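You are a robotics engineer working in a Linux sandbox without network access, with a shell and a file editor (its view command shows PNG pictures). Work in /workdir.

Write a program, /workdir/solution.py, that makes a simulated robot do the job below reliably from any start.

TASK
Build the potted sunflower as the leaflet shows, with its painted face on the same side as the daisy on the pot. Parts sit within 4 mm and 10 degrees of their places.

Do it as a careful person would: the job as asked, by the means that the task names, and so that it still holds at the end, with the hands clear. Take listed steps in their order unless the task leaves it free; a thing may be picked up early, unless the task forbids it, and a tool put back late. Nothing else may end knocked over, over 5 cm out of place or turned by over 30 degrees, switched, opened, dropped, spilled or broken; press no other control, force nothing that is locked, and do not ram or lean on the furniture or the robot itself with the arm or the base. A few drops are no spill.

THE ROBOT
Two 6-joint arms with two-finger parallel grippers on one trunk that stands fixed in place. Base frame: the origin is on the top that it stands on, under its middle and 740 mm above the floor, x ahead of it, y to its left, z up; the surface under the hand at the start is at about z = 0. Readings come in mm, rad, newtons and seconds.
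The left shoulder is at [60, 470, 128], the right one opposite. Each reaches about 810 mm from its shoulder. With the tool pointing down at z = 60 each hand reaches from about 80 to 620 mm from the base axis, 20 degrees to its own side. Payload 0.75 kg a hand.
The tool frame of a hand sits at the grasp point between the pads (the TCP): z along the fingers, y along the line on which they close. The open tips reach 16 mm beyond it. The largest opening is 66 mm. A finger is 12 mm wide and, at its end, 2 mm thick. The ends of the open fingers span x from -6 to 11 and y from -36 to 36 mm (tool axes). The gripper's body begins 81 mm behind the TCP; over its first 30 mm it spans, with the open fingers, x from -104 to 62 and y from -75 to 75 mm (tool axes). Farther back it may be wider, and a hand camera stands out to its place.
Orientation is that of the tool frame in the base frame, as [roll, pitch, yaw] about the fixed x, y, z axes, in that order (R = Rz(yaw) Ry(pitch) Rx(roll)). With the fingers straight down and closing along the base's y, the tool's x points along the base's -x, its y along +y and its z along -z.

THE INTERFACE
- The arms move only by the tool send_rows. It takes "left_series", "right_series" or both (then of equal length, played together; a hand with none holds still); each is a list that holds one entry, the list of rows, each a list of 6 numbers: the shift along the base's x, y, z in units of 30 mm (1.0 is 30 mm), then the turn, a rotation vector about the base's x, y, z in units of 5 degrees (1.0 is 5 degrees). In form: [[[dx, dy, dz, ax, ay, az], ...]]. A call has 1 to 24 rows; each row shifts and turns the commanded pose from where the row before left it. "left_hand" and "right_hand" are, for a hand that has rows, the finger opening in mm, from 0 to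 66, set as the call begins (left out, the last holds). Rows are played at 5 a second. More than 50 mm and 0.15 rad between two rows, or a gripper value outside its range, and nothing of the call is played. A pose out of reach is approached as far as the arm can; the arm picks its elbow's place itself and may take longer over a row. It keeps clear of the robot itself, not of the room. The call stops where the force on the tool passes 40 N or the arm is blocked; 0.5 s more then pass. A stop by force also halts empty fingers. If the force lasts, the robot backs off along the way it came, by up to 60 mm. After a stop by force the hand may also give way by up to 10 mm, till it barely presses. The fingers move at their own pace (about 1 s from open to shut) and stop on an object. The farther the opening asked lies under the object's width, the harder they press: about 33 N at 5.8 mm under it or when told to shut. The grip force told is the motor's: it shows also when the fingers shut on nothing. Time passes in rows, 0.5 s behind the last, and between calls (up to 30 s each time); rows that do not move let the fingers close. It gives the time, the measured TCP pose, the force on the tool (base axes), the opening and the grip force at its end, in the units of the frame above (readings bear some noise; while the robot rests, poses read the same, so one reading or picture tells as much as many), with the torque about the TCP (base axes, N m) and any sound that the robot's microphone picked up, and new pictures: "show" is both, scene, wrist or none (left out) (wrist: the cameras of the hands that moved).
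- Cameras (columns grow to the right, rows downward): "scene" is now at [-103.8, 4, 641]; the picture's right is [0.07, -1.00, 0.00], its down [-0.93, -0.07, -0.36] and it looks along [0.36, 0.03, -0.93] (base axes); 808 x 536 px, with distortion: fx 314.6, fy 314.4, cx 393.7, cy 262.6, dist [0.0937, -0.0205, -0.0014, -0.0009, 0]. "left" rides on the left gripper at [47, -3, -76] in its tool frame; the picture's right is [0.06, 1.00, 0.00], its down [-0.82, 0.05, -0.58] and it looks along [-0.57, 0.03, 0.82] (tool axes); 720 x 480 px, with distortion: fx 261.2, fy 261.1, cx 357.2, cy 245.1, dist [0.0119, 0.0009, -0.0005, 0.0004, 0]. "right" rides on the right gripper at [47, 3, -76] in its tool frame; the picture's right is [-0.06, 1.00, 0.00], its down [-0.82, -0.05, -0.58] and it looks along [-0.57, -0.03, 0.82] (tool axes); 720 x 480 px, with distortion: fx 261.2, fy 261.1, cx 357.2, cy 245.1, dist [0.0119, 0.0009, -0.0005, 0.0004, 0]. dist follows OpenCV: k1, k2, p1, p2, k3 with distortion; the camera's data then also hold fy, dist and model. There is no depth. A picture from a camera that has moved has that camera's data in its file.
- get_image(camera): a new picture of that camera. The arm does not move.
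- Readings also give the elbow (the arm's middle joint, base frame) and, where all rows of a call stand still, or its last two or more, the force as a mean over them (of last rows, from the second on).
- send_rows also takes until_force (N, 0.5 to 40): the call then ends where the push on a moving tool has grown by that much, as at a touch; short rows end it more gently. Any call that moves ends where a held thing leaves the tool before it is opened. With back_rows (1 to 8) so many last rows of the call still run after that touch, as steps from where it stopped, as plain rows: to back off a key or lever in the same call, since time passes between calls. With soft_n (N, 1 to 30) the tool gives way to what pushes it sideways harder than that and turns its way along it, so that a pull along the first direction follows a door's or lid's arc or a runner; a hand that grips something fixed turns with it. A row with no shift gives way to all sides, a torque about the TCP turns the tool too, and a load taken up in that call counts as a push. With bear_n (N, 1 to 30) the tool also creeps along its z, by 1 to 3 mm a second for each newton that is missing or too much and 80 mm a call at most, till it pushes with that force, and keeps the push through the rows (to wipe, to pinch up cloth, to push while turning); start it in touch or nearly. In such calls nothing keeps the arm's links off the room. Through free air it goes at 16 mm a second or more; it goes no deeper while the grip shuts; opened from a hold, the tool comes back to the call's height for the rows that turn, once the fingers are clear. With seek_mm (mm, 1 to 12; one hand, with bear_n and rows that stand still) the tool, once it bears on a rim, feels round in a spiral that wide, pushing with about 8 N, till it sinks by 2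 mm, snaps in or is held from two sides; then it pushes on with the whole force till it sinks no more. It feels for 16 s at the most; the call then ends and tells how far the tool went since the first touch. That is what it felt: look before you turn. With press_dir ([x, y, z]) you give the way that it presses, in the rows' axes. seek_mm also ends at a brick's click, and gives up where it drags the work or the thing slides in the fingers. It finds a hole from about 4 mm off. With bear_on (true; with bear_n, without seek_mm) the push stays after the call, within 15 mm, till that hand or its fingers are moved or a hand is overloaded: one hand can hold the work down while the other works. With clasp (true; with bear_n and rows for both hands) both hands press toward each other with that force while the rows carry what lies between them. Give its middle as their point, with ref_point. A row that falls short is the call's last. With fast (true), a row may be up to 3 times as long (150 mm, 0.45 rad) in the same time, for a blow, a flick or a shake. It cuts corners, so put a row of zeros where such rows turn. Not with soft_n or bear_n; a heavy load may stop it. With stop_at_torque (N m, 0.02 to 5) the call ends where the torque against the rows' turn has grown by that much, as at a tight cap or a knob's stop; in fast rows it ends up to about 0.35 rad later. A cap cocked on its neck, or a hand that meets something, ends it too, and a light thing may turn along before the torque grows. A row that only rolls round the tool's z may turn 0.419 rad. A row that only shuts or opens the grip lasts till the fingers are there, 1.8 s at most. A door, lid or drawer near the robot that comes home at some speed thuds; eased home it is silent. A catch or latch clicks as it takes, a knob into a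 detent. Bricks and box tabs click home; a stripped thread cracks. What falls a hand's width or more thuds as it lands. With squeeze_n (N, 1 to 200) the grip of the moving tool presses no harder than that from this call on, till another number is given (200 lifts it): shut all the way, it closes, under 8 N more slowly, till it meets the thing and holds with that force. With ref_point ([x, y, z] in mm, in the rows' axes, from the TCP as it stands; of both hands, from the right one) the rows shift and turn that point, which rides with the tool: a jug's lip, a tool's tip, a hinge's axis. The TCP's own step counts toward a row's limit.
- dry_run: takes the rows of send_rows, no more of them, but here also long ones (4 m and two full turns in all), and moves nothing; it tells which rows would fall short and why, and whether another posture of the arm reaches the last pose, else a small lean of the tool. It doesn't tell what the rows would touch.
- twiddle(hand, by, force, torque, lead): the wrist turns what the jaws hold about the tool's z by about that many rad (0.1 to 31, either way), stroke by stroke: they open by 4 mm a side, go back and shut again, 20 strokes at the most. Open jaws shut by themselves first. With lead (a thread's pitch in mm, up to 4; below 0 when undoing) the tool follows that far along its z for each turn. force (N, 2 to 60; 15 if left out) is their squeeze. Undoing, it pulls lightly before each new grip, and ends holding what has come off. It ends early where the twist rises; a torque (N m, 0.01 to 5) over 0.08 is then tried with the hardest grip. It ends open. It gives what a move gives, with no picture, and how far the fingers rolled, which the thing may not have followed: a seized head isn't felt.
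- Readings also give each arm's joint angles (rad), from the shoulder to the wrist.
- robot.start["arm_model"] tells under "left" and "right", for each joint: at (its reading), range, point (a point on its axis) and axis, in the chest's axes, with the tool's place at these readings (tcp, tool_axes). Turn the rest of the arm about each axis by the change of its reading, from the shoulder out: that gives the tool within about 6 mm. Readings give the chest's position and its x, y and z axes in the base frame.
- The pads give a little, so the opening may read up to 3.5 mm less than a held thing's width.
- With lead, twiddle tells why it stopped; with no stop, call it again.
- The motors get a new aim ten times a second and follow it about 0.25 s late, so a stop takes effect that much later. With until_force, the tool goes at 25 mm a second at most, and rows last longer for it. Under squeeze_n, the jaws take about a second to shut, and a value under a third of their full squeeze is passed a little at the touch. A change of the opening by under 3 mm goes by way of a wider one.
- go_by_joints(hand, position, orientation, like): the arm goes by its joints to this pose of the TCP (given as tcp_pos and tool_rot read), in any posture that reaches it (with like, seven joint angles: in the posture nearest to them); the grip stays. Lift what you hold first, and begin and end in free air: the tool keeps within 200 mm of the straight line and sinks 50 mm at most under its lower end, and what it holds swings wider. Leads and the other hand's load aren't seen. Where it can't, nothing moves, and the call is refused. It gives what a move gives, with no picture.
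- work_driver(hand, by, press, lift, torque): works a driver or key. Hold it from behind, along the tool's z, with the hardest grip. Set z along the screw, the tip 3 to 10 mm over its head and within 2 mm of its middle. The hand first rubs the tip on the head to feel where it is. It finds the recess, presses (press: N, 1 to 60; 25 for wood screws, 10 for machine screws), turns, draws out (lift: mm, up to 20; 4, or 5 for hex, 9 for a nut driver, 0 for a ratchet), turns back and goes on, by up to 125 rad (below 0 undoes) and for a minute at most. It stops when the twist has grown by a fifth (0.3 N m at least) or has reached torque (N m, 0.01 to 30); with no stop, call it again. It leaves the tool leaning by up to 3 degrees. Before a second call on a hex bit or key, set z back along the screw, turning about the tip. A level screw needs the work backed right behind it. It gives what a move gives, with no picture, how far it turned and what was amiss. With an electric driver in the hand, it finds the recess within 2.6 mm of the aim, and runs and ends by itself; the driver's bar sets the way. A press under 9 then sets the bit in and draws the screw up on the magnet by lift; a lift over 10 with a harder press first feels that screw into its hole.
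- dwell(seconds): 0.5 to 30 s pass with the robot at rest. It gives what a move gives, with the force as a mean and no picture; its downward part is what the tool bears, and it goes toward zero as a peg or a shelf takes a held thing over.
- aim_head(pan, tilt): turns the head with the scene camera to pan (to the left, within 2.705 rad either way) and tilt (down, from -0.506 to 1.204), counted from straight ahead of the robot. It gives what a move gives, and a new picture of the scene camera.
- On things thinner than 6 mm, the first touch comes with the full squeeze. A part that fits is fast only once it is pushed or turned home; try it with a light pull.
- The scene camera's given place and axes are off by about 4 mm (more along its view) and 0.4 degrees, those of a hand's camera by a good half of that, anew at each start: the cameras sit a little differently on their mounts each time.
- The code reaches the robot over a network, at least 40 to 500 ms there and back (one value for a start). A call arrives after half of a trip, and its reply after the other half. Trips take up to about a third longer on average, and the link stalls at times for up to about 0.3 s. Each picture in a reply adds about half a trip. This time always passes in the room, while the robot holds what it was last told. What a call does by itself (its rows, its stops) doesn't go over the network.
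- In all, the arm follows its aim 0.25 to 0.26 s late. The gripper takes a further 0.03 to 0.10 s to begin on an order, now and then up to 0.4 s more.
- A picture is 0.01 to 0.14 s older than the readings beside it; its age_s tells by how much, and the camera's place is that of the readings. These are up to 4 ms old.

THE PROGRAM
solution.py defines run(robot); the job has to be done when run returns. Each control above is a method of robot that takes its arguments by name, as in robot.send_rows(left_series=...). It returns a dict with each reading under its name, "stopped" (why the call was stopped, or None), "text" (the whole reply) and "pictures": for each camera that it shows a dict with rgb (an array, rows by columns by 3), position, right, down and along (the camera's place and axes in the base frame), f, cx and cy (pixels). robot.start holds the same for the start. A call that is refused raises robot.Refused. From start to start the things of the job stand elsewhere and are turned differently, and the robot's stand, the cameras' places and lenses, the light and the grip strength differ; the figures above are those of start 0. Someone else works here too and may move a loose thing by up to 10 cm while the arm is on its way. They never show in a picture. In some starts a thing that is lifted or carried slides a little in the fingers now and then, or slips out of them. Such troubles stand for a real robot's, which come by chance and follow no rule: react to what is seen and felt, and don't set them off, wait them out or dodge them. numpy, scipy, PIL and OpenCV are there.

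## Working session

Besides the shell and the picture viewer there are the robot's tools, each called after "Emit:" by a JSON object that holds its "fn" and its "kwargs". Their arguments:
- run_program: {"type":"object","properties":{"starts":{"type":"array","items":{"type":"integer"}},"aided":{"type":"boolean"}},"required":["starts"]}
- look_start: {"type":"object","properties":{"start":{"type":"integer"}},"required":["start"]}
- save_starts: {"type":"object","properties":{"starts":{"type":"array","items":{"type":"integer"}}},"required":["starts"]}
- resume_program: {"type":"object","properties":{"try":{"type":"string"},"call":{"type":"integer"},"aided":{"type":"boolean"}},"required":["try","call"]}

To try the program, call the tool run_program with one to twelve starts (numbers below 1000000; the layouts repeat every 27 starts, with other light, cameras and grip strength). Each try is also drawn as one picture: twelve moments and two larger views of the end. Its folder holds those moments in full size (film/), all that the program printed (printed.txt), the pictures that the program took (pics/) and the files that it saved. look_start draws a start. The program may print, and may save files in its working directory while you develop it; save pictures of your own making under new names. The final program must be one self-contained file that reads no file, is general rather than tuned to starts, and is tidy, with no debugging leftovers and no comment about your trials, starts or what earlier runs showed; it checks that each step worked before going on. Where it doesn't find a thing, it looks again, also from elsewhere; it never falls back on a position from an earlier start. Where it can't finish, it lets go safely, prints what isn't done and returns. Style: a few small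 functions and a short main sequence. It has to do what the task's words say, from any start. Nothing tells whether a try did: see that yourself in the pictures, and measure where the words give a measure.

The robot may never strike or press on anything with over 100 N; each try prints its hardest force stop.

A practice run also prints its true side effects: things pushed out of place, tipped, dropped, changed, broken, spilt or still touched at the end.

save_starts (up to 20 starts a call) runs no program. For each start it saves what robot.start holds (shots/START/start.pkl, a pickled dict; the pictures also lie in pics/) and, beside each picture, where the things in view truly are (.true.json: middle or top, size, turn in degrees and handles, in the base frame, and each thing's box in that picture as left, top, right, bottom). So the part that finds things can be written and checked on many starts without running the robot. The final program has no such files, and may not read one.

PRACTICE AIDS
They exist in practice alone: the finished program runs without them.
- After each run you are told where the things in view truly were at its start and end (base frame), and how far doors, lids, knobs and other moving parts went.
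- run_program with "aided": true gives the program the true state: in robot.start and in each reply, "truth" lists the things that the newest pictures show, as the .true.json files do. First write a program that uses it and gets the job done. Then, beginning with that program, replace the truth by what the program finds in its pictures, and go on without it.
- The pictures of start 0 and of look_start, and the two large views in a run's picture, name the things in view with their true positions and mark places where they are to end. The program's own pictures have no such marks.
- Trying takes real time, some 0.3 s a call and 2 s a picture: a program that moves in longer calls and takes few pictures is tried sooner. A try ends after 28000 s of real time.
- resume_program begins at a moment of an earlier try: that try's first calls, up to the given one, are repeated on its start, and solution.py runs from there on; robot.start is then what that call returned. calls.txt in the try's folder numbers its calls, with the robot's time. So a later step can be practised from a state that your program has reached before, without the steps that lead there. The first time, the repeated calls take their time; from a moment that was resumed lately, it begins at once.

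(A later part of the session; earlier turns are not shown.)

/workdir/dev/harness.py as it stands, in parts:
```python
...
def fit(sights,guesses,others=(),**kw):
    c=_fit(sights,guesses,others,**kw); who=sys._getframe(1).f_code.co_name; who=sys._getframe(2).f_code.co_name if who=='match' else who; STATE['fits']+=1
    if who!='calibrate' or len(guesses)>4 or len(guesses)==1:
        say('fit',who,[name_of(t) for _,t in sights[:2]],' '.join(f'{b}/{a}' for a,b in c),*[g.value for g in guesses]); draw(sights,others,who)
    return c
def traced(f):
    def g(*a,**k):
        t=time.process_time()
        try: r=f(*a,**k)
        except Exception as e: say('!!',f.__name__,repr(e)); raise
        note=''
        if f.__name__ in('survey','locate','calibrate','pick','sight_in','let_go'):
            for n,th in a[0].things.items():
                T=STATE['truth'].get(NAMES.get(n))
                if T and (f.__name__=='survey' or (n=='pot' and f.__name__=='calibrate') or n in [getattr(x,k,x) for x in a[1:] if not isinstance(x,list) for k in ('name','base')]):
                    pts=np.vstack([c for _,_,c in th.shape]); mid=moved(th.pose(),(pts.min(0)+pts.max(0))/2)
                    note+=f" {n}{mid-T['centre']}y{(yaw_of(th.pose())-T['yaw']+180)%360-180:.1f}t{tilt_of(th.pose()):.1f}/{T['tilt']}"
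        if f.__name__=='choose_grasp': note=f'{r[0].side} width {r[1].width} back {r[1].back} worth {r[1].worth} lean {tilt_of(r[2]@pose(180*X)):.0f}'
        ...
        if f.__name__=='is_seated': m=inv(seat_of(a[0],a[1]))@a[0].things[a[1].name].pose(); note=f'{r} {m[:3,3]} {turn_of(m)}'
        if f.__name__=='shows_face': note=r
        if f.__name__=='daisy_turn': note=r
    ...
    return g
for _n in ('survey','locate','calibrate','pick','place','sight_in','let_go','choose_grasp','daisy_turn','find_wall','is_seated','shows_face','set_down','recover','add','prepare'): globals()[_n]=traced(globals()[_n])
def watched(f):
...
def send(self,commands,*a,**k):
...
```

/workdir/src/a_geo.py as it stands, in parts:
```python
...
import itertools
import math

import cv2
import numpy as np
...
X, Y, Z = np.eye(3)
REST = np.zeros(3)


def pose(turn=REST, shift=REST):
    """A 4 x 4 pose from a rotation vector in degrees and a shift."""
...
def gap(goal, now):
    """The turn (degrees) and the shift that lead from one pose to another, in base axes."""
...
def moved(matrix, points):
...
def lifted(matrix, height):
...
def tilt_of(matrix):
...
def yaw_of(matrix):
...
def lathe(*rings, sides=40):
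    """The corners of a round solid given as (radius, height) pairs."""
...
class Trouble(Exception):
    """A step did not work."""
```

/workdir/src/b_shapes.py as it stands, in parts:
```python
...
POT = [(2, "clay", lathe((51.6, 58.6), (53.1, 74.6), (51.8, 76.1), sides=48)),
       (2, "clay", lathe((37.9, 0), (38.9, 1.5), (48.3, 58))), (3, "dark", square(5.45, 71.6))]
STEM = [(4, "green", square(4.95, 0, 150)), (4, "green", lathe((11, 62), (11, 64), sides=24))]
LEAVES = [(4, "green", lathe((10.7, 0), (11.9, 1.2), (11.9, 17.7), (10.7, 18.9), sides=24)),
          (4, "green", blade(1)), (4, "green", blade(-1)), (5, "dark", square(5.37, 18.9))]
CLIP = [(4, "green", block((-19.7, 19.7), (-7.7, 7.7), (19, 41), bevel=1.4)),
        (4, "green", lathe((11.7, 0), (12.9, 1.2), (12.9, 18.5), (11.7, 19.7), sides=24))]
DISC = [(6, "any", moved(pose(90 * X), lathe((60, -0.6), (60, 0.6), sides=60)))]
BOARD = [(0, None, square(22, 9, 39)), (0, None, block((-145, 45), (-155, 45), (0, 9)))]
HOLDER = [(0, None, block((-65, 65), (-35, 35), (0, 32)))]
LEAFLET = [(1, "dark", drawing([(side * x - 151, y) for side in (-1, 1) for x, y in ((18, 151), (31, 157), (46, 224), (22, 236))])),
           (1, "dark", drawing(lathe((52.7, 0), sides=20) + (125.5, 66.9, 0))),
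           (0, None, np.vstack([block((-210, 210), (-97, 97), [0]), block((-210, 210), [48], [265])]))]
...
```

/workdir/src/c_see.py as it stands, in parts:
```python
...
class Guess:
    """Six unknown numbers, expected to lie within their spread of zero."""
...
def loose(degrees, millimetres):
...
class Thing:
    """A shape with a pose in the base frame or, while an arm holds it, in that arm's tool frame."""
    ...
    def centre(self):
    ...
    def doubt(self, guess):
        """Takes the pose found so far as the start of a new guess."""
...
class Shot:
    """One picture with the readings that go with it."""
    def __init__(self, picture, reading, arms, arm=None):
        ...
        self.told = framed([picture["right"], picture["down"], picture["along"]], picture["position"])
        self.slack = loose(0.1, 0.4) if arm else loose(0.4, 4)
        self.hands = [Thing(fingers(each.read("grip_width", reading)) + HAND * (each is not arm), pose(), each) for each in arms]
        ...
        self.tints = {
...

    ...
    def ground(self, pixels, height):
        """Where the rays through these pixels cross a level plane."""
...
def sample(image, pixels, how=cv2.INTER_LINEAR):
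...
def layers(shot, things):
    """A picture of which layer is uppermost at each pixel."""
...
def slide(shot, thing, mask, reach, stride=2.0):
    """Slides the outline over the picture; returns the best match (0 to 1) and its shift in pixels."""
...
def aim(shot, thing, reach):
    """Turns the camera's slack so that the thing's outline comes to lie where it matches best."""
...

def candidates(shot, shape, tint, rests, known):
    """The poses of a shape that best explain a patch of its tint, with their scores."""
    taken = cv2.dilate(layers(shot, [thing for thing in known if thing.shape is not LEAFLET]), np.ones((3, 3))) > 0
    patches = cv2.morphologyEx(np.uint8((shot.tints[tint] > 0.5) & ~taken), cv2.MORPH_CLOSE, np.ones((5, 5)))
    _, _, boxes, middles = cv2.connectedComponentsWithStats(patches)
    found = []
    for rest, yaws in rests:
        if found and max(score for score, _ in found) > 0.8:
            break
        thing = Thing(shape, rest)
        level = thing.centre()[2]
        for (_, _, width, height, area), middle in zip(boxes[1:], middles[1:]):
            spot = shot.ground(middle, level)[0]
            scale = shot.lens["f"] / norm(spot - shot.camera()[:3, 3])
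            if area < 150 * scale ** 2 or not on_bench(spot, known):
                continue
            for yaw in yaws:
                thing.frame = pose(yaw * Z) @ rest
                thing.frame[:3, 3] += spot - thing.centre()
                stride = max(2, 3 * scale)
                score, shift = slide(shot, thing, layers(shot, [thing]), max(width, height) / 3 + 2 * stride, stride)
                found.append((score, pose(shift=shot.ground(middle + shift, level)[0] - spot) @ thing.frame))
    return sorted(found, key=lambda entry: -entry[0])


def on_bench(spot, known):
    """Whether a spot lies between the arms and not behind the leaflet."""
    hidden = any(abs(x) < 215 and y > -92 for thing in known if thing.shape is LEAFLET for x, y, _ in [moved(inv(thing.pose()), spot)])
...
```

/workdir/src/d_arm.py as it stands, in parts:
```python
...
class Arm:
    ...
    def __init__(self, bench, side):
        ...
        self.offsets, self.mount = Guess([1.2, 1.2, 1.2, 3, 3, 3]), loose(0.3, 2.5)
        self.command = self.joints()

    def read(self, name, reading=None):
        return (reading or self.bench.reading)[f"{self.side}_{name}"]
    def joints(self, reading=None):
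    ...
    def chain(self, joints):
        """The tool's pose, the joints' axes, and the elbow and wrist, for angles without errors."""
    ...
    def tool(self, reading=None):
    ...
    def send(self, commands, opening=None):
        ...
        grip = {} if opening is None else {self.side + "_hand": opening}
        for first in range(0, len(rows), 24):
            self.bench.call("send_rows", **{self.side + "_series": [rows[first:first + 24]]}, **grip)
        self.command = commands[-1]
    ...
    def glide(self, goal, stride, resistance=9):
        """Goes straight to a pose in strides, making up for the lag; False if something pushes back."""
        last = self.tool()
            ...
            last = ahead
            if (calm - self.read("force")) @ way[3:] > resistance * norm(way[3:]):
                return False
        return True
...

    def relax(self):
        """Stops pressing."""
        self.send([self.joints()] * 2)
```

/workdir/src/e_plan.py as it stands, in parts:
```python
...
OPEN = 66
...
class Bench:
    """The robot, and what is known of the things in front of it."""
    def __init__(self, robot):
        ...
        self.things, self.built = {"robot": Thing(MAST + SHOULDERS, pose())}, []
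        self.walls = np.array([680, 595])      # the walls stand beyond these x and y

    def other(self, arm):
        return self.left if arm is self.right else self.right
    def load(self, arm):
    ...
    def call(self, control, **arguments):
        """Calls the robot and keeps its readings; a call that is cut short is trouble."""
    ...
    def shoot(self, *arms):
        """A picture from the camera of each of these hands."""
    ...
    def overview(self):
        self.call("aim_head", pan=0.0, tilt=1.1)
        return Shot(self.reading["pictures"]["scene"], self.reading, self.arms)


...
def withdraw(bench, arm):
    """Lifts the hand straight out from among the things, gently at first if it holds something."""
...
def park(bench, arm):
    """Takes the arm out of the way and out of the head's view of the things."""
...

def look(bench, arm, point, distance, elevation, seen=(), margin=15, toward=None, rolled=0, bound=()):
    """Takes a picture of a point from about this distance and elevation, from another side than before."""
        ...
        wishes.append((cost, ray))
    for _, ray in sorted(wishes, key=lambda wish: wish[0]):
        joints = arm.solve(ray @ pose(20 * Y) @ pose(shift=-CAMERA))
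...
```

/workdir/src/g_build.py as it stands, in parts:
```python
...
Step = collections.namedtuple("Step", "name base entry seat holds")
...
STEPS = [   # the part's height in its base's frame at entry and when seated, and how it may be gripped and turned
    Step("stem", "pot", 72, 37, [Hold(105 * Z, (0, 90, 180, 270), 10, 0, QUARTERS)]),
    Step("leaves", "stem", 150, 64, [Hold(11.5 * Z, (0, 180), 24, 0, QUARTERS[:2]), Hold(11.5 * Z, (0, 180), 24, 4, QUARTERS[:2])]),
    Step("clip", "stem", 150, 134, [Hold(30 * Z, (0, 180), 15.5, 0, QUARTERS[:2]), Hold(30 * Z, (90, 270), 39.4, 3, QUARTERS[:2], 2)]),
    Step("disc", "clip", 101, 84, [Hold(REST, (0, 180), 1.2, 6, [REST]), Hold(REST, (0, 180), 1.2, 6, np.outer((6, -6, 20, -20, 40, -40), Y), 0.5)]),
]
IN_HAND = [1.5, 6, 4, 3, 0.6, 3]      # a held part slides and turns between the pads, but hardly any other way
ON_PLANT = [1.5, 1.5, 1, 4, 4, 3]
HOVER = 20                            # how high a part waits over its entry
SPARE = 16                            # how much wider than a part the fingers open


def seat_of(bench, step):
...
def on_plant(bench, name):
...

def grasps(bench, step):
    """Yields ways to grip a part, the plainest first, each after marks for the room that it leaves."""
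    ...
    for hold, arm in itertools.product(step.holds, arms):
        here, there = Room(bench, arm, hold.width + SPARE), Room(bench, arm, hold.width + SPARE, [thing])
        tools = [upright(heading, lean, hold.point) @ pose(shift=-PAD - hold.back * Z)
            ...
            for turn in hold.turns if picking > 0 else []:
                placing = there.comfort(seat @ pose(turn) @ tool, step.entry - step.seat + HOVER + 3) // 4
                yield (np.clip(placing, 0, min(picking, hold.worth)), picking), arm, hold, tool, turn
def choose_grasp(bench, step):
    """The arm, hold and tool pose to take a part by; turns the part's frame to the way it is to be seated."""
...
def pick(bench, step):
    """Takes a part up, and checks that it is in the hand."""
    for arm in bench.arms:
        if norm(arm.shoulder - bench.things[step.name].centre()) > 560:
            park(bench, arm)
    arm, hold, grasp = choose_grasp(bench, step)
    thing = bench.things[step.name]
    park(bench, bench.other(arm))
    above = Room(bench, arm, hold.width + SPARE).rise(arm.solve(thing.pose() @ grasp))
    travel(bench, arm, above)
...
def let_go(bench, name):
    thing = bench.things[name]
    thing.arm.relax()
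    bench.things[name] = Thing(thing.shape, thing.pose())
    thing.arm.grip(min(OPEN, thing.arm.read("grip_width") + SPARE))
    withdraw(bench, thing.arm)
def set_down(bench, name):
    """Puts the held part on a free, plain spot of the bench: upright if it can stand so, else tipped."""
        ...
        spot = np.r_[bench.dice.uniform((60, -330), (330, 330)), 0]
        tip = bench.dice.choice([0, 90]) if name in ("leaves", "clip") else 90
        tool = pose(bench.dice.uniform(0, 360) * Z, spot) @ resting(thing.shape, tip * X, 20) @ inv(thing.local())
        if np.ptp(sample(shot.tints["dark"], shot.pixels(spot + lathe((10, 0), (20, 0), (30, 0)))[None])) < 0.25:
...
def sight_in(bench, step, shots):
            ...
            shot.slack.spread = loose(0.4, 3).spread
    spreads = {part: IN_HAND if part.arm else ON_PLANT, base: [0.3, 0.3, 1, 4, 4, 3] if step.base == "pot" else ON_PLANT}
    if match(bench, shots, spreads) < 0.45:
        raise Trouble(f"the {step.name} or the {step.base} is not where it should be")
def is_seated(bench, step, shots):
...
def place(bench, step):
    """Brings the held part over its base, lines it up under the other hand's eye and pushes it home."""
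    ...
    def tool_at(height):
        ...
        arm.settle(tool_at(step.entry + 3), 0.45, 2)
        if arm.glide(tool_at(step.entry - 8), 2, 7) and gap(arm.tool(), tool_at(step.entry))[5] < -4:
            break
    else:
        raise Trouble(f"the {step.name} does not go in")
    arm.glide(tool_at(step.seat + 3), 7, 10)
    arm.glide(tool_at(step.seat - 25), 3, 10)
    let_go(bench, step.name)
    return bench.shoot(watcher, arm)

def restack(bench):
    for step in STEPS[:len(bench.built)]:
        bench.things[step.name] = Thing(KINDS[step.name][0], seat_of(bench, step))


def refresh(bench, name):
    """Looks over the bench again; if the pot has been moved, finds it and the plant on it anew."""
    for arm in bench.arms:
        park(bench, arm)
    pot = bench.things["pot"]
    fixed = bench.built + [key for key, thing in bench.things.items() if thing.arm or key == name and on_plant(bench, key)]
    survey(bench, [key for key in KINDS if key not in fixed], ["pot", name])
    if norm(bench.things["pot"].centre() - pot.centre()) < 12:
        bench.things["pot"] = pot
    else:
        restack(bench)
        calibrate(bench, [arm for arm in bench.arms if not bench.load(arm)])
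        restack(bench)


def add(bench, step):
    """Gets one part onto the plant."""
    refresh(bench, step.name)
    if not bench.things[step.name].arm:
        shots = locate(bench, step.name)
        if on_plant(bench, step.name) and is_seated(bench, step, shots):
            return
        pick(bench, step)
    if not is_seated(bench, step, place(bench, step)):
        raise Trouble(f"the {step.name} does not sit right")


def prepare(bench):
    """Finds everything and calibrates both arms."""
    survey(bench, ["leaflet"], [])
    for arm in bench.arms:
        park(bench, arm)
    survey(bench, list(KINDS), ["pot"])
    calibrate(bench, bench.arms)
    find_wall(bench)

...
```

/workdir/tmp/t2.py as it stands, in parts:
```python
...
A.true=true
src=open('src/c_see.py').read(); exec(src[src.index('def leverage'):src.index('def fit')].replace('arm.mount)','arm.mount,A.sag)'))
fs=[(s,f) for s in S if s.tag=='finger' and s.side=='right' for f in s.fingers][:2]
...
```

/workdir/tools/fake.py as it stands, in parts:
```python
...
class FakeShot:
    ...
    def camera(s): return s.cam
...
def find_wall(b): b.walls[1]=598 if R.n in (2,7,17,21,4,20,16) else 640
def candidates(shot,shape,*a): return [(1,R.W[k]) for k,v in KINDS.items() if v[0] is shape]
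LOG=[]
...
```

View /workdir/tmp/m.png

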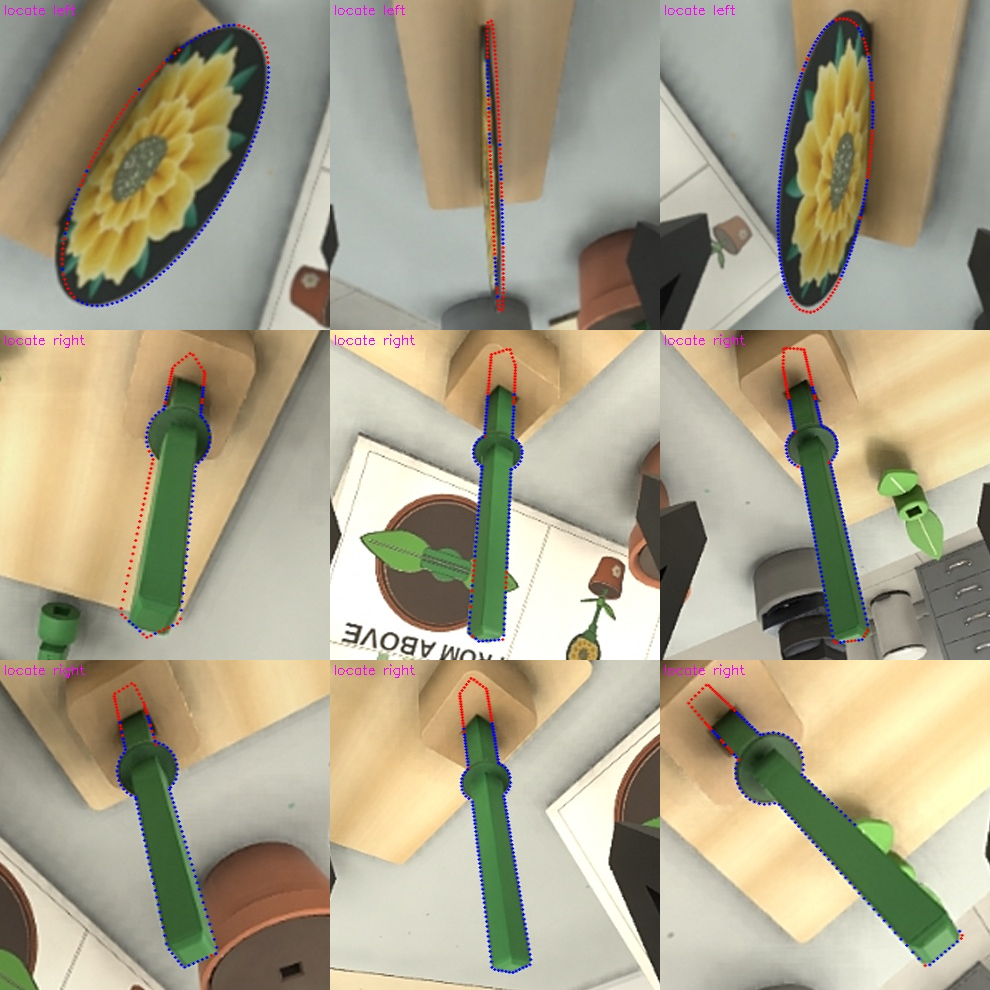

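```bash
cd /workdir && cp -r src tmp/src_v12 && python3 - <<'E'
import re
def sub(path, old, new, count=1):
    s=open(path).read()
    assert s.count(old)>=1, (path, old)
    open(path,'w').write(s.replace(old,new) if count==0 else s.replace(old,new,count))

sub('src/b_shapes.py','lathe((11, 62), (11, 64), sides=24)','lathe((11, 60), (11, 62), sides=24)')

# --- seeing
s=open('src/c_see.py').read()
a=s.index('def candidates('); b=s.index('def on_bench(')
s=s[:a]+'''def candidates(shot, shape, tint, rests, known):
    """The poses of a shape that explain the patches of its tint, with their scores, the best first."""
    taken = cv2.dilate(layers(shot, [thing for thing in known if thing.shape is not LEAFLET]), np.ones((3, 3))) > 0
    patches = cv2.morphologyEx(np.uint8((shot.tints[tint] > 0.5) & ~taken), cv2.MORPH_CLOSE, np.ones((5, 5)))
    _, _, boxes, middles = cv2.connectedComponentsWithStats(patches)
    found = []
    for rest, yaws in rests:
        if any(score > 0.8 for score, _ in found):
            break
        thing = Thing(shape, rest)
        level = thing.centre()[2]
        for (_, _, width, height, area), middle in zip(boxes[1:], middles[1:]):
            spot = shot.ground(middle, level)[0]
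            scale = shot.lens["f"] / norm(spot - shot.camera()[:3, 3])
            if area < 150 * scale ** 2 or not on_bench(spot, known):
                continue
            stride, tried = max(2, 3 * scale), []
            for yaw in yaws:
                thing.frame = pose(yaw * Z) @ rest
                thing.frame[:3, 3] += spot - thing.centre()
                score, shift = slide(shot, thing, layers(shot, [thing]), max(width, height) / 3 + 2 * stride, stride)
                tried.append((score, pose(shift=shot.ground(middle + shift, level)[0] - spot) @ thing.frame))
            found.append(max(tried, key=first))
    return sorted(found, key=first, reverse=True)


'''+s[b:]
open('src/c_see.py','w').write(s)
sub('src/a_geo.py','import math\n','import math\nimport operator\n')
sub('src/a_geo.py','REST = np.zeros(3)\n','REST = np.zeros(3)\nfirst = operator.itemgetter(0)\n')

# --- arm
sub('src/d_arm.py','''        self.command = self.joints()

    def read''','''        self.unknown, self.command = [self.offsets, self.mount], self.joints()

    def read''')
sub('src/d_arm.py','''        for first in range(0, len(rows), 24):
            self.bench.call("send_rows", **{self.side + "_series": [rows[first:first + 24]]}, **grip)''','''        for index in range(0, len(rows), 24):
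            self.bench.call("send_rows", **{self.side + "_series": [rows[index:index + 24]]}, **grip)''')
sub('src/d_arm.py','False if something pushes back','False if something holds it back')
sub('src/d_arm.py','''            if (calm - self.read("force")) @ way[3:] > resistance * norm(way[3:]):
                return False''','''            behind, push = np.array([gap(last, self.tool())[3:], calm - self.read("force")]) @ way[3:]
            if behind > 2 * norm(way[3:]) and push > resistance * norm(way[3:]):
                return False''')
sub('src/e_plan.py','key=lambda wish: wish[0]','key=first')
sub('src/e_plan.py','''        self.walls = np.array([680, 595])      # the walls stand beyond these x and y
''','''        self.walls = np.array([680, 595])      # the walls stand beyond these x and y
        self.head = loose(0.4, 4)              # how the head's camera lies off its reading
''')
sub('src/e_plan.py','''        return Shot(self.reading["pictures"]["scene"], self.reading, self.arms)
''','''        shot = Shot(self.reading["pictures"]["scene"], self.reading, self.arms)
        shot.slack = self.head
        return shot
''')
sub('src/c_see.py','self.slack = loose(0.1, 0.4) if arm else loose(0.4, 4)','self.slack = loose(0.1, 0.4)')
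E
cat > src/f_find.py <<'E'


# ---------------------------------------------------------------- finding the things

def resting(shape, turn, level=4):
    """The pose of a shape that is turned over like this and lies on a level."""
    frame = pose(turn)
    return lifted(frame, level - min(moved(frame, corners)[:, 2].min() for _, _, corners in shape))


def lying(shape, turns, spacing):
    return [(resting(shape, turn), range(0, 360 if norm(turn) % 180 else 180, spacing)) for turn in turns]


KINDS = {   # name: shape, tint of its patch, and the poses and yaws in which it may stand or lie
    "leaflet": (LEAFLET, "clay", [(pose(), range(-126, -53, 3))]),
    "pot": (POT, "clay", [(pose(), [0])]),
    "disc": (DISC, "yellow", [(pose(shift=70 * Z), range(-180, 0, 8))]),
    "leaves": (LEAVES, "green", lying(LEAVES, [REST, 24 * Y, 90 * X, 180 * X], 12)),
    "stem": (STEM, "green", [(resting(STEM, REST, 11), [0, 45])] + lying(STEM, [94 * X], 8)),
    "clip": (CLIP, "green", lying(CLIP, [REST, 71 * Y, 97 * X, 180 * X], 20)),
}


def share(counts):
    """What part of the outline in view lies on edges."""
    total, matched = np.sum(counts, axis=0)
    return matched / max(total, 30)


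def match(bench, shots, spreads, starts=8):
    """Fits things, each within its spread, to pictures; starts afresh while the worst one fits poorly."""
    sights, best = [(shot, thing) for shot in shots for thing in spreads], (-1, [])
    guesses = [thing.doubt(Guess(spread)) for thing, spread in spreads.items()]
    unknowns = guesses + [shot.slack for shot in shots]
    for _ in range(starts):
        counts = fit(sights, guesses, bench.things.values(), reaches=(12, 8, 6, 4, 3, 2, 2))
        shares = [share(counts[index::len(guesses)]) for index in range(len(guesses))]
        best = max(best, (min(shares), [guess.value.copy() for guess in unknowns]), key=first)
        if min(shares) > 0.6:
            break
        guess = guesses[np.argmin(shares)]
        guess.value = bench.dice.normal(0, 1.5 * guess.spread)
    for guess, value in zip(unknowns, best[1]):
        guess.value = value * (best[0] > 0.45)
    return best[0]


def record(bench, name, thing):
    """Notes where a thing is, and with it the stand that it is still in."""
    bench.things[name], frame = thing, thing.pose()
    if name == "stem" and tilt_of(frame) < 10 and frame[2, 3] < 20:
        bench.things["board"] = Thing(BOARD, pose(((yaw_of(frame) + 45) % 90 - 45) * Z, frame[:3, 3] * [1, 1, 0]))
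    if name == "disc" and abs(frame[2, 3] - 70) < 10:
        bench.things["holder"] = Thing(HOLDER, pose(yaw_of(frame) * Z, frame[:3, 3] * [1, 1, 0]))


def wide_views(bench, from_head):
    """Pictures of the bench, as many as are asked for: from the head and from the free hands."""
    if from_head:
        yield bench.overview()
    for x, y in ((150, -200), (150, 200), (150, 0), (0, -150), (0, 150), (330, -330), (330, 300)):
        arm = bench.left if y > 0 else bench.right
        if not bench.load(arm):
            shot = look(bench, arm, np.array([x, y, 0.0]), 380, 75, margin=35)
            park(bench, arm)
            yield shot
    yield bench.overview()


def survey(bench, names, wanted, from_head=True):
    """Finds these things roughly, and looks on from elsewhere till the wanted one is among them."""
    missing = list(names)
    for shot in wide_views(bench, from_head):
        for name in list(missing):
            known = [thing for key, thing in bench.things.items() if key not in missing or key == "leaflet" != name]
            found = candidates(shot, *KINDS[name], known)
            if found and found[0][0] > 0.42:
                record(bench, name, Thing(KINDS[name][0], found[0][1]))
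                missing.remove(name)
        if wanted not in missing:
            return
    raise Trouble(f"the {wanted} is not to be seen")


def circle_pot(bench, arm):
    """Looks at the pot from all round; returns what was sighted, with a first fit of the arm's errors."""
    pot, own, sights = bench.things["pot"], [], []
    for guess in arm.unknown:
        guess.value[:] = 0
    for distance, elevation, rolled in ((260, 60, 0), (230, 40, 0), (210, 65, 70), (210, 30, -50),
                                        (150, 80, 0), (200, 30, 50), (190, 60, -90), (200, 25, 150)):
        margin = 35 - 5 * min(len(own), 3)
        shot = look(bench, arm, pot.centre() - 20 * Z, distance, elevation, own[-2:], margin, rolled=rolled)
        if arm.unknown and not sights:
            sights.append((shot, shot.hands[bench.arms.index(arm)]))
            fit(sights, [arm.mount], reaches=(24, 16, 10, 6, 4, 2))
        if aim(shot, pot, 70) > 0.35:
            own.append(shot)
            sights.append((shot, pot))
            fit(sights, arm.unknown, bench.things.values(), reaches=(6, 3))
    park(bench, arm)
    if len(own) < 6:
        raise Trouble("the pot is not where it was seen")
    return sights


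def daisy_turn(bench, shots):
    """By how many degrees the daisy lies off the pot's -y."""
    pot, turns = bench.things["pot"], np.arange(-180, 180, 2)
    outward = np.c_[np.sin(np.radians(turns)), -np.cos(np.radians(turns)), 0 * turns]
    wall = moved(pot.pose(), [outward * (38.7 + height / 6) + height * Z for height in range(20, 44, 2)])
    normals, white, weight = (outward - Z / 6) @ pot.pose()[:3, :3].T, 0, 0.3
    for shot in shots:
        rays, pixels = shot.camera()[:3, 3] - wall, shot.pixels(wall)
        facing = np.maximum((rays * normals).sum(2) / norm(rays, axis=2) - 0.2, 0)
        facing *= sample(layers(shot, bench.things.values()), pixels, cv2.INTER_NEAREST) == POT[0][0]
        white, weight = white + (facing * (1 - sample(shot.tints["clay"], pixels))).sum(0), weight + facing.sum(0)
    profile = gaussian_filter1d(white / weight, 5, mode="wrap")
    if profile.max() < 0.3:
        raise Trouble("the daisy is not to be seen")
    return turns[np.argmax(profile)]


def measure_pot(bench):
    """Finds the pot's pose and the daisy's side exactly, and the first time also the errors of both arms."""
    pot, sights = bench.things["pot"], circle_pot(bench, bench.left) + circle_pot(bench, bench.right)
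    spread, errors = [0.01, 0.01, 30, 8, 8, 0.01], bench.left.unknown + bench.right.unknown
    fit(sights, [pot.doubt(Guess(spread))] + errors, bench.things.values(), reaches=(4, 3, 2))
    pot.doubt(Guess(spread))
    pot.frame = pot.frame @ pose(daisy_turn(bench, [shot for shot, thing in sights if thing is pot]) * Z)
    counts = fit(sights, [pot.guess] + errors, bench.things.values(), reaches=(3, 2, 2, 2))
    if sum(share([count]) < 0.55 for count in counts) > 2 or aim(bench.overview(), pot, 8) < 0.3:
        raise Trouble("the pictures of the pot do not agree")
    bench.left.unknown = bench.right.unknown = []


def find_wall(bench):
    """Finds the dark seam between the bench and the wall on the left."""
    shot, ys = bench.shoot(bench.left)[0], np.arange(560, 700)
    strip = np.array([[[x, y, 0] for y in ys] for x in range(200, 360, 5)])
    profile = np.median(sample(shot.tints["dark"], shot.pixels(strip)), axis=0)
    ridge = gaussian_filter1d(profile, 2) - gaussian_filter1d(profile, 12)
    if ridge.max() > 0.05:
        bench.walls[1] = ys[np.argmax(ridge)] - 5


def shows_face(shots, disc):
    """Whether the disc's -y side is the one with the yellow petals."""
    petals, votes = moved(disc.pose() @ pose(90 * X), lathe((30, 0), (36, 0), (42, 0))), 0
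    for shot in shots:
        eye = moved(inv(disc.pose()), shot.camera()[:3, 3])
        votes -= eye[1] / norm(eye) * (sample(shot.tints["yellow"], shot.pixels(petals)[None]).mean() - 0.4)
    return votes > 0


def best_fit(shots, shape, frames, others):
    """Fits a shape to pictures from each of these poses in turn; returns the best share and its thing."""
    fits = []
    for frame in frames:
        thing = Thing(shape, frame)
        guess = thing.doubt(Guess([15, 0.01 if shape is DISC else 15, 15, 10, 10, 10]))
        counts = fit([(shot, thing) for shot in shots], [guess], others, reaches=(16, 12, 8, 6, 4, 3, 2, 2))
        fits.append((share(counts), thing))
        if fits[-1][0] > 0.85:
            break
    return max(fits, key=first)


def locate(bench, name):
    """Finds a part's pose exactly, from a few pictures of the nearer hand's camera."""
    shape, rough, shots = KINDS[name][0], bench.things[name], []
    arm = bench.left if rough.centre()[1] > 0 else bench.right
    for elevation in (60, 40, 50):
        toward = yaw_of(rough.pose()) + 90 if shape is DISC else None
        shots.append(look(bench, arm, rough.centre(), 140 if shape is CLIP else 180, elevation, shots, toward=toward))
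        shots[-1].slack = loose(0.2, 0.8)
    del bench.things[name]
    others = list(bench.things.values())
    seen = (frame for shot in shots for _, frame in candidates(shot, *KINDS[name], others)[:3])
    _, thing = best_fit(shots, shape, itertools.chain([rough.pose()], seen), others)
    quality, thing = best_fit(shots, shape, [thing.pose() @ pose(spin * Z) for spin in (0, 30, -30, 90)], others)
    if quality < (0.42 if shape is DISC else 0.55):
        raise Trouble(f"the {name} is not where it was seen")
    flip = 180 * (shape is DISC and not shows_face(shots, thing))
    record(bench, name, Thing(shape, thing.pose() @ pose(flip * Z)))
    return shots
E
python3 - <<'E'
def sub(path, old, new):
    s=open(path).read()
    assert s.count(old)==1, (path, old, s.count(old))
    open(path,'w').write(s.replace(old,new))
p='/workdir/src/g_build.py'
sub(p,'Step("leaves", "stem", 150, 64,','Step("leaves", "stem", 150, 62,')
sub(p,'Step("disc", "clip", 101, 84,','Step("disc", "clip", 101, 83,')
sub(p,'''SPARE = 16                            # how much wider than a part the fingers open

''','''

def gape(width):
    """How far the fingers open around a part."""
    return min(max(width + 16, 28), OPEN)

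''')
s=open(p).read()
s=s.replace('hold.width + SPARE','gape(hold.width)').replace('min(OPEN, thing.arm.read("grip_width") + SPARE)','gape(thing.arm.read("grip_width"))')
s=s.replace('step.entry - step.seat + HOVER + 3','step.entry - step.seat + HOVER + 12')
a=s.index('def restack(')
s=s[:a]+'''def restack(bench):
    for step in STEPS[:len(bench.built)]:
        bench.things[step.name] = Thing(KINDS[step.name][0], seat_of(bench, step))


def follow_pot(bench):
    """Checks that the pot is still in its place; if it is not, finds it and the plant on it anew."""
    pot, shot = bench.things["pot"], bench.overview()
    score, shift = slide(shot, pot, layers(shot, bench.things.values()), 70)
    if score > 0.3 and norm(shift) < 3.5 and bench.steady:
        return
    bench.steady = False
    if score > 0.3:
        spot = shot.ground(shot.pixels(pot.centre()) + shift, pot.centre()[2])[0]
        bench.things["pot"] = Thing(POT, pose(shift=spot - pot.centre()) @ pot.pose())
    else:
        survey(bench, ["pot"], "pot", from_head=False)
    restack(bench)
    measure_pot(bench)
    restack(bench)
    bench.steady = True


def add(bench, step):
    """Gets one part onto the plant."""
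    park_both(bench)
    follow_pot(bench)
    astray = [name for name in KINDS if name != "pot" and not on_plant(bench, name) and not in_hand(bench, name)]
    survey(bench, astray, step.name, from_head=step.name in bench.things)
    if not in_hand(bench, step.name):
        shots = locate(bench, step.name)
        if on_plant(bench, step.name) and is_seated(bench, step, shots):
            return
        pick(bench, step)
    if not is_seated(bench, step, place(bench, step)):
        raise Trouble(f"the {step.name} does not sit right")


def prepare(bench):
    """Finds everything and calibrates both arms."""
    survey(bench, ["leaflet"], None)
    park_both(bench)
    survey(bench, list(KINDS), "pot")
    measure_pot(bench)
    find_wall(bench)


def clear_up(bench):
    for name in KINDS:
        if in_hand(bench, name):
            set_down(bench, name)
    park_both(bench)


def still_held(bench, thing):
    """The opening tells whether a part is between the fingers; for the thin disc it takes a picture."""
    if thing.shape is not DISC:
        return thing.arm.read("grip_width") > 3
    return match(bench, bench.shoot(thing.arm), {thing: [1, 0.01, 3, 1, 1, 1]}, 1) > 0.4


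def recover(bench):
    """Notes a part that has left the fingers, and gets both hands out from among the things."""
    for name, thing in bench.things.items():
        if thing.arm and not still_held(bench, thing):
            bench.things[name] = Thing(thing.shape, thing.pose())
    for arm in bench.arms:
        if arm.read("grip_width") < OPEN - 5:
            withdraw(bench, arm)


def persist(bench, job, *arguments):
    """Does a job, trying again after any trouble; tells whether it got done."""
    for _ in range(8):
        try:
            recover(bench)
            job(bench, *arguments)
            return True
        except Trouble as trouble:
            print(trouble)
    return False


def run(robot):
    bench = Bench(robot)
    if persist(bench, prepare):
        for step in STEPS:
            if not persist(bench, add, step):
                break
            bench.built.append(step.name)
    persist(bench, clear_up)
    left_over = [step.name for step in STEPS[len(bench.built):]]
    print(f"not built in: {', '.join(left_over)}" if left_over else "the sunflower is built")
'''
open(p,'w').write(s)
sub(p,'''def grasps(''','''def in_hand(bench, name):
    return name in bench.things and bench.things[name].arm is not None


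def grasps(''')
sub(p,'''    for arm in bench.arms:
        if norm(arm.shoulder - bench.things[step.name].centre()) > 560:
            park(bench, arm)
    arm, hold, grasp = choose_grasp(bench, step)
    thing = bench.things[step.name]
    park(bench, bench.other(arm))
''','''    park_both(bench)
    arm, hold, grasp = choose_grasp(bench, step)
    thing = bench.things[step.name]
''')
sub(p,'''    thing.arm.relax()
''','')
sub(p,'''        tip = bench.dice.choice([0, 90]) if name in ("leaves", "clip") else 90
''','''        tip = bench.dice.choice({"stem": [90], "disc": [0]}.get(name, [0, 90]))
''')
sub(p,'''    spreads = {part: IN_HAND if part.arm else ON_PLANT, base: [0.3, 0.3, 1, 4, 4, 3] if step.base == "pot" else ON_PLANT}
''','''    spreads = {part: np.array(IN_HAND if part.arm else ON_PLANT), base: ON_BENCH if step.base == "pot" else ON_PLANT}
    if part.shape is DISC:
        spreads[part][[0, 1]] = (1.5 if part.arm else 3), 0.01      # it may lean, but no turn about its axis can be seen
''')
sub(p,'''ON_PLANT = [1.5, 1.5, 1, 4, 4, 3]
''','''ON_PLANT = [1.5, 1.5, 1.5, 4, 4, 3]
ON_BENCH = [0.3, 0.3, 1, 4, 4, 3]
''')
sub(p,'''        if arm.glide(tool_at(step.entry - 8), 2, 7) and gap(arm.tool(), tool_at(step.entry))[5] < -4:
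''','''        arm.glide(tool_at(step.entry - 12), 2, 7)
        if gap(tool_at(step.entry), arm.tool())[5] > 4:
''')
sub(p,'''    arm.glide(tool_at(step.seat + 3), 7, 10)
    arm.glide(tool_at(step.seat - 25), 3, 10)
''','''    arm.glide(tool_at(step.seat + 5), 7, 10)
    arm.glide(tool_at(step.seat - 3), 2, 7)
''')
sub('/workdir/src/e_plan.py','''def look(''','''def park_both(bench):
    for arm in sorted(bench.arms, key=lambda arm: len(bench.load(arm))):
        park(bench, arm)


def look(''')
sub('/workdir/src/e_plan.py','''        self.head = loose(0.4, 4)              # how the head's camera lies off its reading
''','''        self.head = loose(0.4, 4)              # how the head's camera lies off its reading
        self.steady = True                     # whether the pot is known to be where it was measured
''')
sub('/workdir/src/d_arm.py','''
    def relax(self):
        """Stops pressing."""
        self.send([self.joints()] * 2)
''','')
h='/workdir/dev/harness.py'
s=open(h).read()
s=s.replace("'calibrate'","'measure_pot'").replace("who!='measure_pot' or len(guesses)>4 or len(guesses)==1","who!='circle_pot' or len(sights)==1")
s=s.replace("'add','prepare')","'add','prepare','follow_pot','still_held','clear_up')").replace("if f.__name__=='shows_face': note=r","if f.__name__ in('shows_face','still_held'): note=r")
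open(h,'w').write(s)
E
cat tools/fake.py; grep -n "class FakeBench" -A25 tools/shape.py
```

```text
"""kinematic stand-in: checks planning on all layouts without vision"""
exec(open('/workdir/tools/shape.py').read())
import time,traceback
NAMES={'pot':'daisy pot','stem':'square stem','leaves':'leaf pair','clip':'disc clip','disc':'sunflower disc','leaflet':'sunflower leaflet'}
real_candidates=candidates
def world(n):
    st,sh,T=start(n); W={}
    for k,v in NAMES.items():
        if v not in T or (k=='clip' and T[v]['tilt']>30): f=real_candidates(sh,*KINDS[k],[])[0][1]
        else:
            t=T[v]; z=t['centre'][2] if k=='disc' else t['foot_top_z'][0]; f=pose(t['yaw']*Z,t['centre'][:2]+[z])
            if k=='disc': f=f@pose(-3*X)
            if k=='leaves' and t['tilt']>10: f=f@pose(t['tilt']*X,3*Z)
        W[k]=f
    return st,W
class FakeRobot:
    class Refused(Exception): pass
    def __init__(r,st):
        r.start=r.now=dict(st); r.now['text']=''; r.now['stopped']=None; r.b=FakeBench(st); r.cmd={a.side:a.chain(a.joints())[0] for a in r.b.arms}; r.q={a.side:a.joints() for a in r.b.arms}
        r.t=0; r.calls=0; r.pics=0; r.worst=(99,''); r.bench=None
    def aim_head(r,**k): r.t+=1.2; r.calls+=1; r.pics+=1; return r.now
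    def send_rows(r,show=None,**k):
        r.calls+=1; r.now=dict(r.now); n=0
        for a in r.b.arms:
            rows=k.get(a.side+'_series')
            if not rows: continue
            r.pics+=bool(show); n=len(rows[0]); assert n<=24
            if a.side+'_hand' in k:
                w=k[a.side+'_hand']; r.now[a.side+'_grip_width']=w if w else r.hold.width-0.5
            for row in rows[0]:
                row=np.array(row)*[30,30,30,5,5,5]; assert norm(row[:3])<50 and norm(row[3:])<8.59,row
                c=pose(row[3:])@r.cmd[a.side]; c[:3,3]=r.cmd[a.side][:3,3]+row[:3]; r.cmd[a.side]=c; q=r.q[a.side]
                for _ in range(8): q=q+a.toward(c,q,a.chain(q)[0])
                assert norm(gap(c,a.chain(q)[0]))<1 and abs(q-r.q[a.side]).max()<.5,('jump',q,r.q[a.side])
                r.q[a.side]=q
            T=a.chain(q)[0]; r.now[a.side+'_joint angles']=np.insert(q,2,0); r.now[a.side+'_tcp_pos']=T[:3,3]; r.now[a.side+'_tool_rot']=Rotation.from_matrix(T[:3,:3]).as_euler('xyz')
            r.now[a.side+'_force']=np.zeros(3)
            for s in STEPS:
                th=r.bench.things.get(s.name)
                if th and th.arm and th.arm.side==a.side:
                    m=(inv(seat_of(r.bench,s))@T@th.local())[:3,3]
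                    if norm(m[:2])<5 and m[2]<0.5 or moved(T@th.local(),th.points())[:,2].min()<0 and r.setting: r.now[a.side+'_force']=20*Z
        r.t+=n*.2+.8; return r.now
class FakeShot:
    def __init__(s,bench,arm):
        s.arm=arm; s.cam=arm.tool()@pose(shift=CAMERA) if arm else pose(shift=(-104,4,641)); s.slack=loose(1,1); s.hands=[None,None]; s.tints={'dark':np.zeros((9,9),np.float32)}
    def camera(s): return s.cam
    def pixels(s,p): return p[...,:2]*0
def shoot(b,*arms):
    b.call("send_rows", **{arm.side + "_series": [[[0] * 6]] for arm in arms}, show="wrist"); return [FakeShot(b,a) for a in arms]
def overview(b): b.call('aim_head'); return FakeShot(b,None)
Bench.shoot=shoot; Bench.overview=overview
_init=Bench.__init__
def init(b,r): _init(b,r); r.bench=b
Bench.__init__=init
fit=lambda sights,*a,**k: np.array([[100,100]]*len(sights)); aim=lambda *a:1; daisy_turn=lambda *a:0; shows_face=lambda *a:True
def find_wall(b): b.walls[1]=598 if R.n in (2,7,17,21,4,20,16) else 640
def candidates(shot,shape,*a): return [(1,R.W[k]) for k,v in KINDS.items() if v[0] is shape]
LOG=[]
_cg=choose_grasp
def choose_grasp(b,s):
    t=time.process_time(); arm,hold,g=_cg(b,s); R.hold=hold; th=b.things[s.name]
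    LOG.append(f"{s.name} {arm.side[0]}{[h is hold for h in s.holds].index(True)} {tilt_of(g@pose(180*X)):.0f} {Room(b,arm,hold.width+SPARE).comfort(th.pose()@g):.0f}/{Room(b,arm,hold.width+SPARE,[th]).comfort(seat_of(b,s)@g,s.entry-s.seat+23):.0f}")
    return arm,hold,g
_lg=let_go
def let_go(b,name): _lg(b,name); R.W[name]=b.things[name].pose()
_sd=set_down
def set_down(b,name): R.setting=True; LOG.append('SETDOWN'); _sd(b,name); R.setting=False
def print_(*a): LOG.append('<'+' '.join(map(str,a))+'>')
def trial(n,change=None):
    global R,print
    st,W=world(n); R=FakeRobot(st); R.W=W; R.n=n; R.setting=False; LOG.clear(); t=time.process_time()
    if change: change(W)
    print=print_
    try: run(R)
    except Exception as e: LOG.append(traceback.format_exc()[-900:])
    del print
    print(f'{n:2} t{R.t:.0f} c{R.calls} p{R.pics} cpu{time.process_time()-t:.0f} |',' | '.join(LOG),flush=True)
if __name__=='__main__':
    for n in map(int,sys.argv[1:]): trial(n)
52:class FakeBench:
53-    def __init__(b,st):
54-        b.robot=b; b.start=b.reading=st; b.arms=[Arm(b,s) for s in('left','right')]
55-def truth(n):
56-    T={}
57-    for c in('scene','left','right'): T.update({t['name']:t for t in json.load(open(f'/workdir/shots/{n}/pics/000_{c}.true.json'))['things']})
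58-    return T
59-def start(n):
60-    st=pickle.load(open(f'/workdir/shots/{n}/start.pkl','rb')); return st,Shot(st['pictures']['scene'],st,FakeBench(st).arms),truth(n)
```

```bash
cd /workdir && python3 - <<'E'
def sub(path, old, new):
    s=open(path).read()
    assert s.count(old)>=1, (path, old)
    open(path,'w').write(s.replace(old,new))
sub('src/g_build.py','''        spreads[part][[0, 1]] = (1.5 if part.arm else 3), 0.01      # it may lean, but no turn about its axis can be seen
''','''        spreads[part][1] = 0.01      # no turn about its own axis can be seen
''')
sub('tools/fake.py','hold.width+SPARE','gape(hold.width)')
sub('tools/fake.py','s.entry-s.seat+23','s.entry-s.seat+32')
sub('tools/fake.py','aim=lambda *a:1;','aim=lambda *a:1; slide=lambda *a:(1,np.zeros(2)); layers=lambda *a:0;')
sub('tools/fake.py',"if v not in T or (k=='clip' and T[v]['tilt']>30): f=","if v not in T or (k in('clip','leaves') and T[v]['tilt']>10): f=")
sub('tools/fake.py',"            if k=='leaves' and t['tilt']>10: f=f@pose(t['tilt']*X,3*Z)\n","")
E
cat tools/build.sh; head -8 tools/shape.py; tools/build.sh; (python3 tools/fake.py 0 1 2 3 4 5 6 7 8 9 10 11 12 13 > tmp/fa.txt 2>&1 &) ; python3 tools/fake.py 14 15 16 17 18 19 20 21 22 23 24 25 26 > tmp/fb.txt 2>&1; sleep 20; cat tmp/fa.txt tmp/fb.txt | cut -c1-260
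```

```text
#!/bin/bash
cd /workdir; cat src/*.py > solution.py; for f in "$@"; do echo >> solution.py; cat $f >> solution.py; done; python -m py_compile solution.py && wc -l solution.py
"""dev helpers: overlay + shape parameter fitting"""
import pickle,sys,os
os.environ.setdefault('OMP_NUM_THREADS','1')
src=''.join(open('/workdir/src/'+f).read() for f in sorted(os.listdir('/workdir/src')) if f.endswith('.py'))
exec(compile(src,'src','exec'))
np.set_printoptions(precision=2,suppress=True,linewidth=200)
def overlay(shot,things,others=(),box=None,sc=3,size=420,label=''):
    mask=layers(shot,list(things)+list(others)); pts=[]
1191 solution.py
 0 t597 c316 p74 cpu31 | stem r0 0 14/14 | leaves r1 25 16/13 | clip r0 5 12/9 | disc l0 5 15/16 | <the sunflower is built>
 1 t640 c324 p74 cpu30 | stem r0 5 16/16 | leaves r1 25 12/13 | clip r0 40 10/16 | disc l0 0 15/14 | <the sunflower is built>
 2 t589 c313 p74 cpu30 | stem r0 0 16/16 | leaves r1 25 15/13 | clip r0 5 9/16 | disc l0 10 15/16 | <the sunflower is built>
 3 t590 c316 p74 cpu26 | stem r0 10 15/14 | leaves r1 25 16/13 | clip r0 15 11/14 | disc l0 0 15/15 | <the sunflower is built>
14 t558 c310 p74 cpu35 | stem r0 5 16/16 | leaves r0 10 6/5 | clip r0 10 11/14 | disc l0 5 15/16 | <the sunflower is built>
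15 t599 c313 p74 cpu31 | stem r0 0 16/16 | leaves r1 25 14/13 | clip r0 20 11/10 | disc l0 10 15/16 | <the sunflower is built>
16 t609 c317 p74 cpu31 | stem r0 5 16/13 | leaves r1 10 16/8 | clip r0 15 11/16 | disc l0 5 15/15 | <the sunflower is built>
Traceback (most recent call last):
  File "/workdir/tools/fake.py", line 79, in <module>
    for n in map(int,sys.argv[1:]): trial(n)
                                    ~~~~~^^^
  File "/workdir/tools/fake.py", line 71, in trial
    st,W=world(n); R=FakeRobot(st); R.W=W; R.n=n; R.setting=False; LOG.clear(); t=time.process_time()
         ~~~~~^^^
  File "/workdir/tools/fake.py", line 9, in world
    if v not in T or (k in('clip','leaves') and T[v]['tilt']>10): f=real_candidates(sh,*KINDS[k],[])[0][1]
                                                                    ~~~~~~~~~~~~~~~^^^^^^^^^^^^^^^^^
  File "src", line 385, in candidates
ValueError: operands could not be broadcast together with shapes (536,808) (4,1) 
```

```bash
cd /workdir && python3 - <<'E'
s=open('tools/fake.py').read()
s=s.replace("slide=lambda *a:(1,np.zeros(2)); layers=lambda *a:0;","_sl,_la=slide,layers; slide=lambda s,*a:(1,np.zeros(2)) if isinstance(s,FakeShot) else _sl(s,*a); layers=lambda s,*a:0 if isinstance(s,FakeShot) else _la(s,*a);")
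open('tools/fake.py','w').write(s)
E
pkill -f fake.py; (python3 tools/fake.py 4 5 6 7 8 9 10 11 12 13 > tmp/fa.txt 2>&1 &) ; python3 tools/fake.py 17 18 19 20 21 22 23 24 25 26 > tmp/fb.txt 2>&1; sleep 25; cat tmp/fa.txt tmp/fb.txt | cut -c1-260
```

```text
 4 t595 c315 p74 cpu23 | stem r0 0 16/16 | leaves r1 10 16/8 | clip r0 5 12/16 | disc l0 25 15/13 | <the sunflower is built>
 5 t579 c313 p74 cpu21 | stem r0 10 16/16 | leaves l1 0 5/8 | clip r1 15 16/16 | disc l0 0 15/15 | <the sunflower is built>
 6 t597 c312 p74 cpu28 | stem r0 0 14/14 | leaves r1 10 16/8 | clip r0 10 11/16 | disc l0 5 15/14 | <the sunflower is built>
 7 t572 c310 p74 cpu27 | stem r0 0 16/16 | leaves r1 10 16/8 | clip r0 0 13/15 | disc l0 15 15/16 | <the sunflower is built>
 8 t569 c312 p74 cpu26 | stem r0 15 16/16 | leaves l1 35 15/16 | clip r0 20 10/16 | disc l0 0 15/15 | <the sunflower is built>
 9 t574 c307 p74 cpu35 | stem r0 10 14/16 | leaves r1 25 16/13 | clip r0 15 11/16 | disc l0 0 15/12 | <the sunflower is built>
10 t613 c319 p74 cpu29 | stem r0 5 16/13 | leaves r1 25 16/13 | clip r0 20 11/12 | disc l0 0 15/15 | <the sunflower is built>
11 t584 c312 p74 cpu30 | stem r0 5 13/16 | leaves r1 25 16/13 | clip r0 15 11/12 | disc l0 5 15/14 | <the sunflower is built>
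12 t595 c315 p74 cpu29 | stem r0 5 16/15 | leaves r1 25 16/13 | clip r0 25 10/16 | disc l0 0 15/15 | <the sunflower is built>
13 t570 c309 p74 cpu28 | stem r0 0 13/16 | leaves r1 25 16/13 | clip r0 5 12/14 | disc l0 5 15/16 | <the sunflower is built>
17 t647 c327 p74 cpu30 | stem r0 0 16/16 | leaves r1 25 16/13 | clip r0 0 13/16 | disc r0 50 13/16 | <the sunflower is built>
18 t566 c310 p74 cpu27 | stem r0 5 16/16 | leaves r1 25 14/13 | clip r0 10 11/16 | disc l0 5 15/16 | <the sunflower is built>
19 t604 c316 p74 cpu29 | stem r0 5 16/16 | leaves r1 25 16/13 | clip r0 10 11/14 | disc l0 5 15/16 | <the sunflower is built>
20 t652 c337 p78 cpu33 | stem r0 0 14/16 | <the left hand finds no place to look from> | leaves l1 35 14/16 | clip r0 0 13/16 | disc l0 10 15/16 | <the sunflower is built>
21 t558 c307 p74 cpu33 | stem r0 0 16/16 | leaves r1 25 16/13 | clip r0 0 13/16 | disc l0 15 15/15 | <the sunflower is built>
22 t589 c312 p74 cpu30 | stem r0 0 16/16 | leaves r0 25 13/9 | clip r0 10 11/12 | disc l0 15 15/13 | <the sunflower is built>
23 t571 c309 p74 cpu33 | stem r0 0 14/14 | leaves r1 25 13/13 | clip r0 10 11/16 | disc l0 30 15/13 | <the sunflower is built>
24 t619 c321 p74 cpu30 | stem r0 10 13/16 | leaves r1 25 16/13 | clip r0 15 11/16 | disc l0 0 15/15 | <the sunflower is built>
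25 t599 c313 p74 cpu32 | stem r0 5 16/16 | leaves r1 25 15/13 | clip r0 10 11/16 | disc l0 5 15/16 | <the sunflower is built>
26 t579 c313 p74 cpu30 | stem r0 10 16/15 | leaves r1 25 14/13 | clip r0 15 11/13 | disc l0 0 15/13 | <the sunflower is built>
```

```bash
cd /workdir
tools/build.sh dev/harness.py
```

```text
1275 solution.py
```

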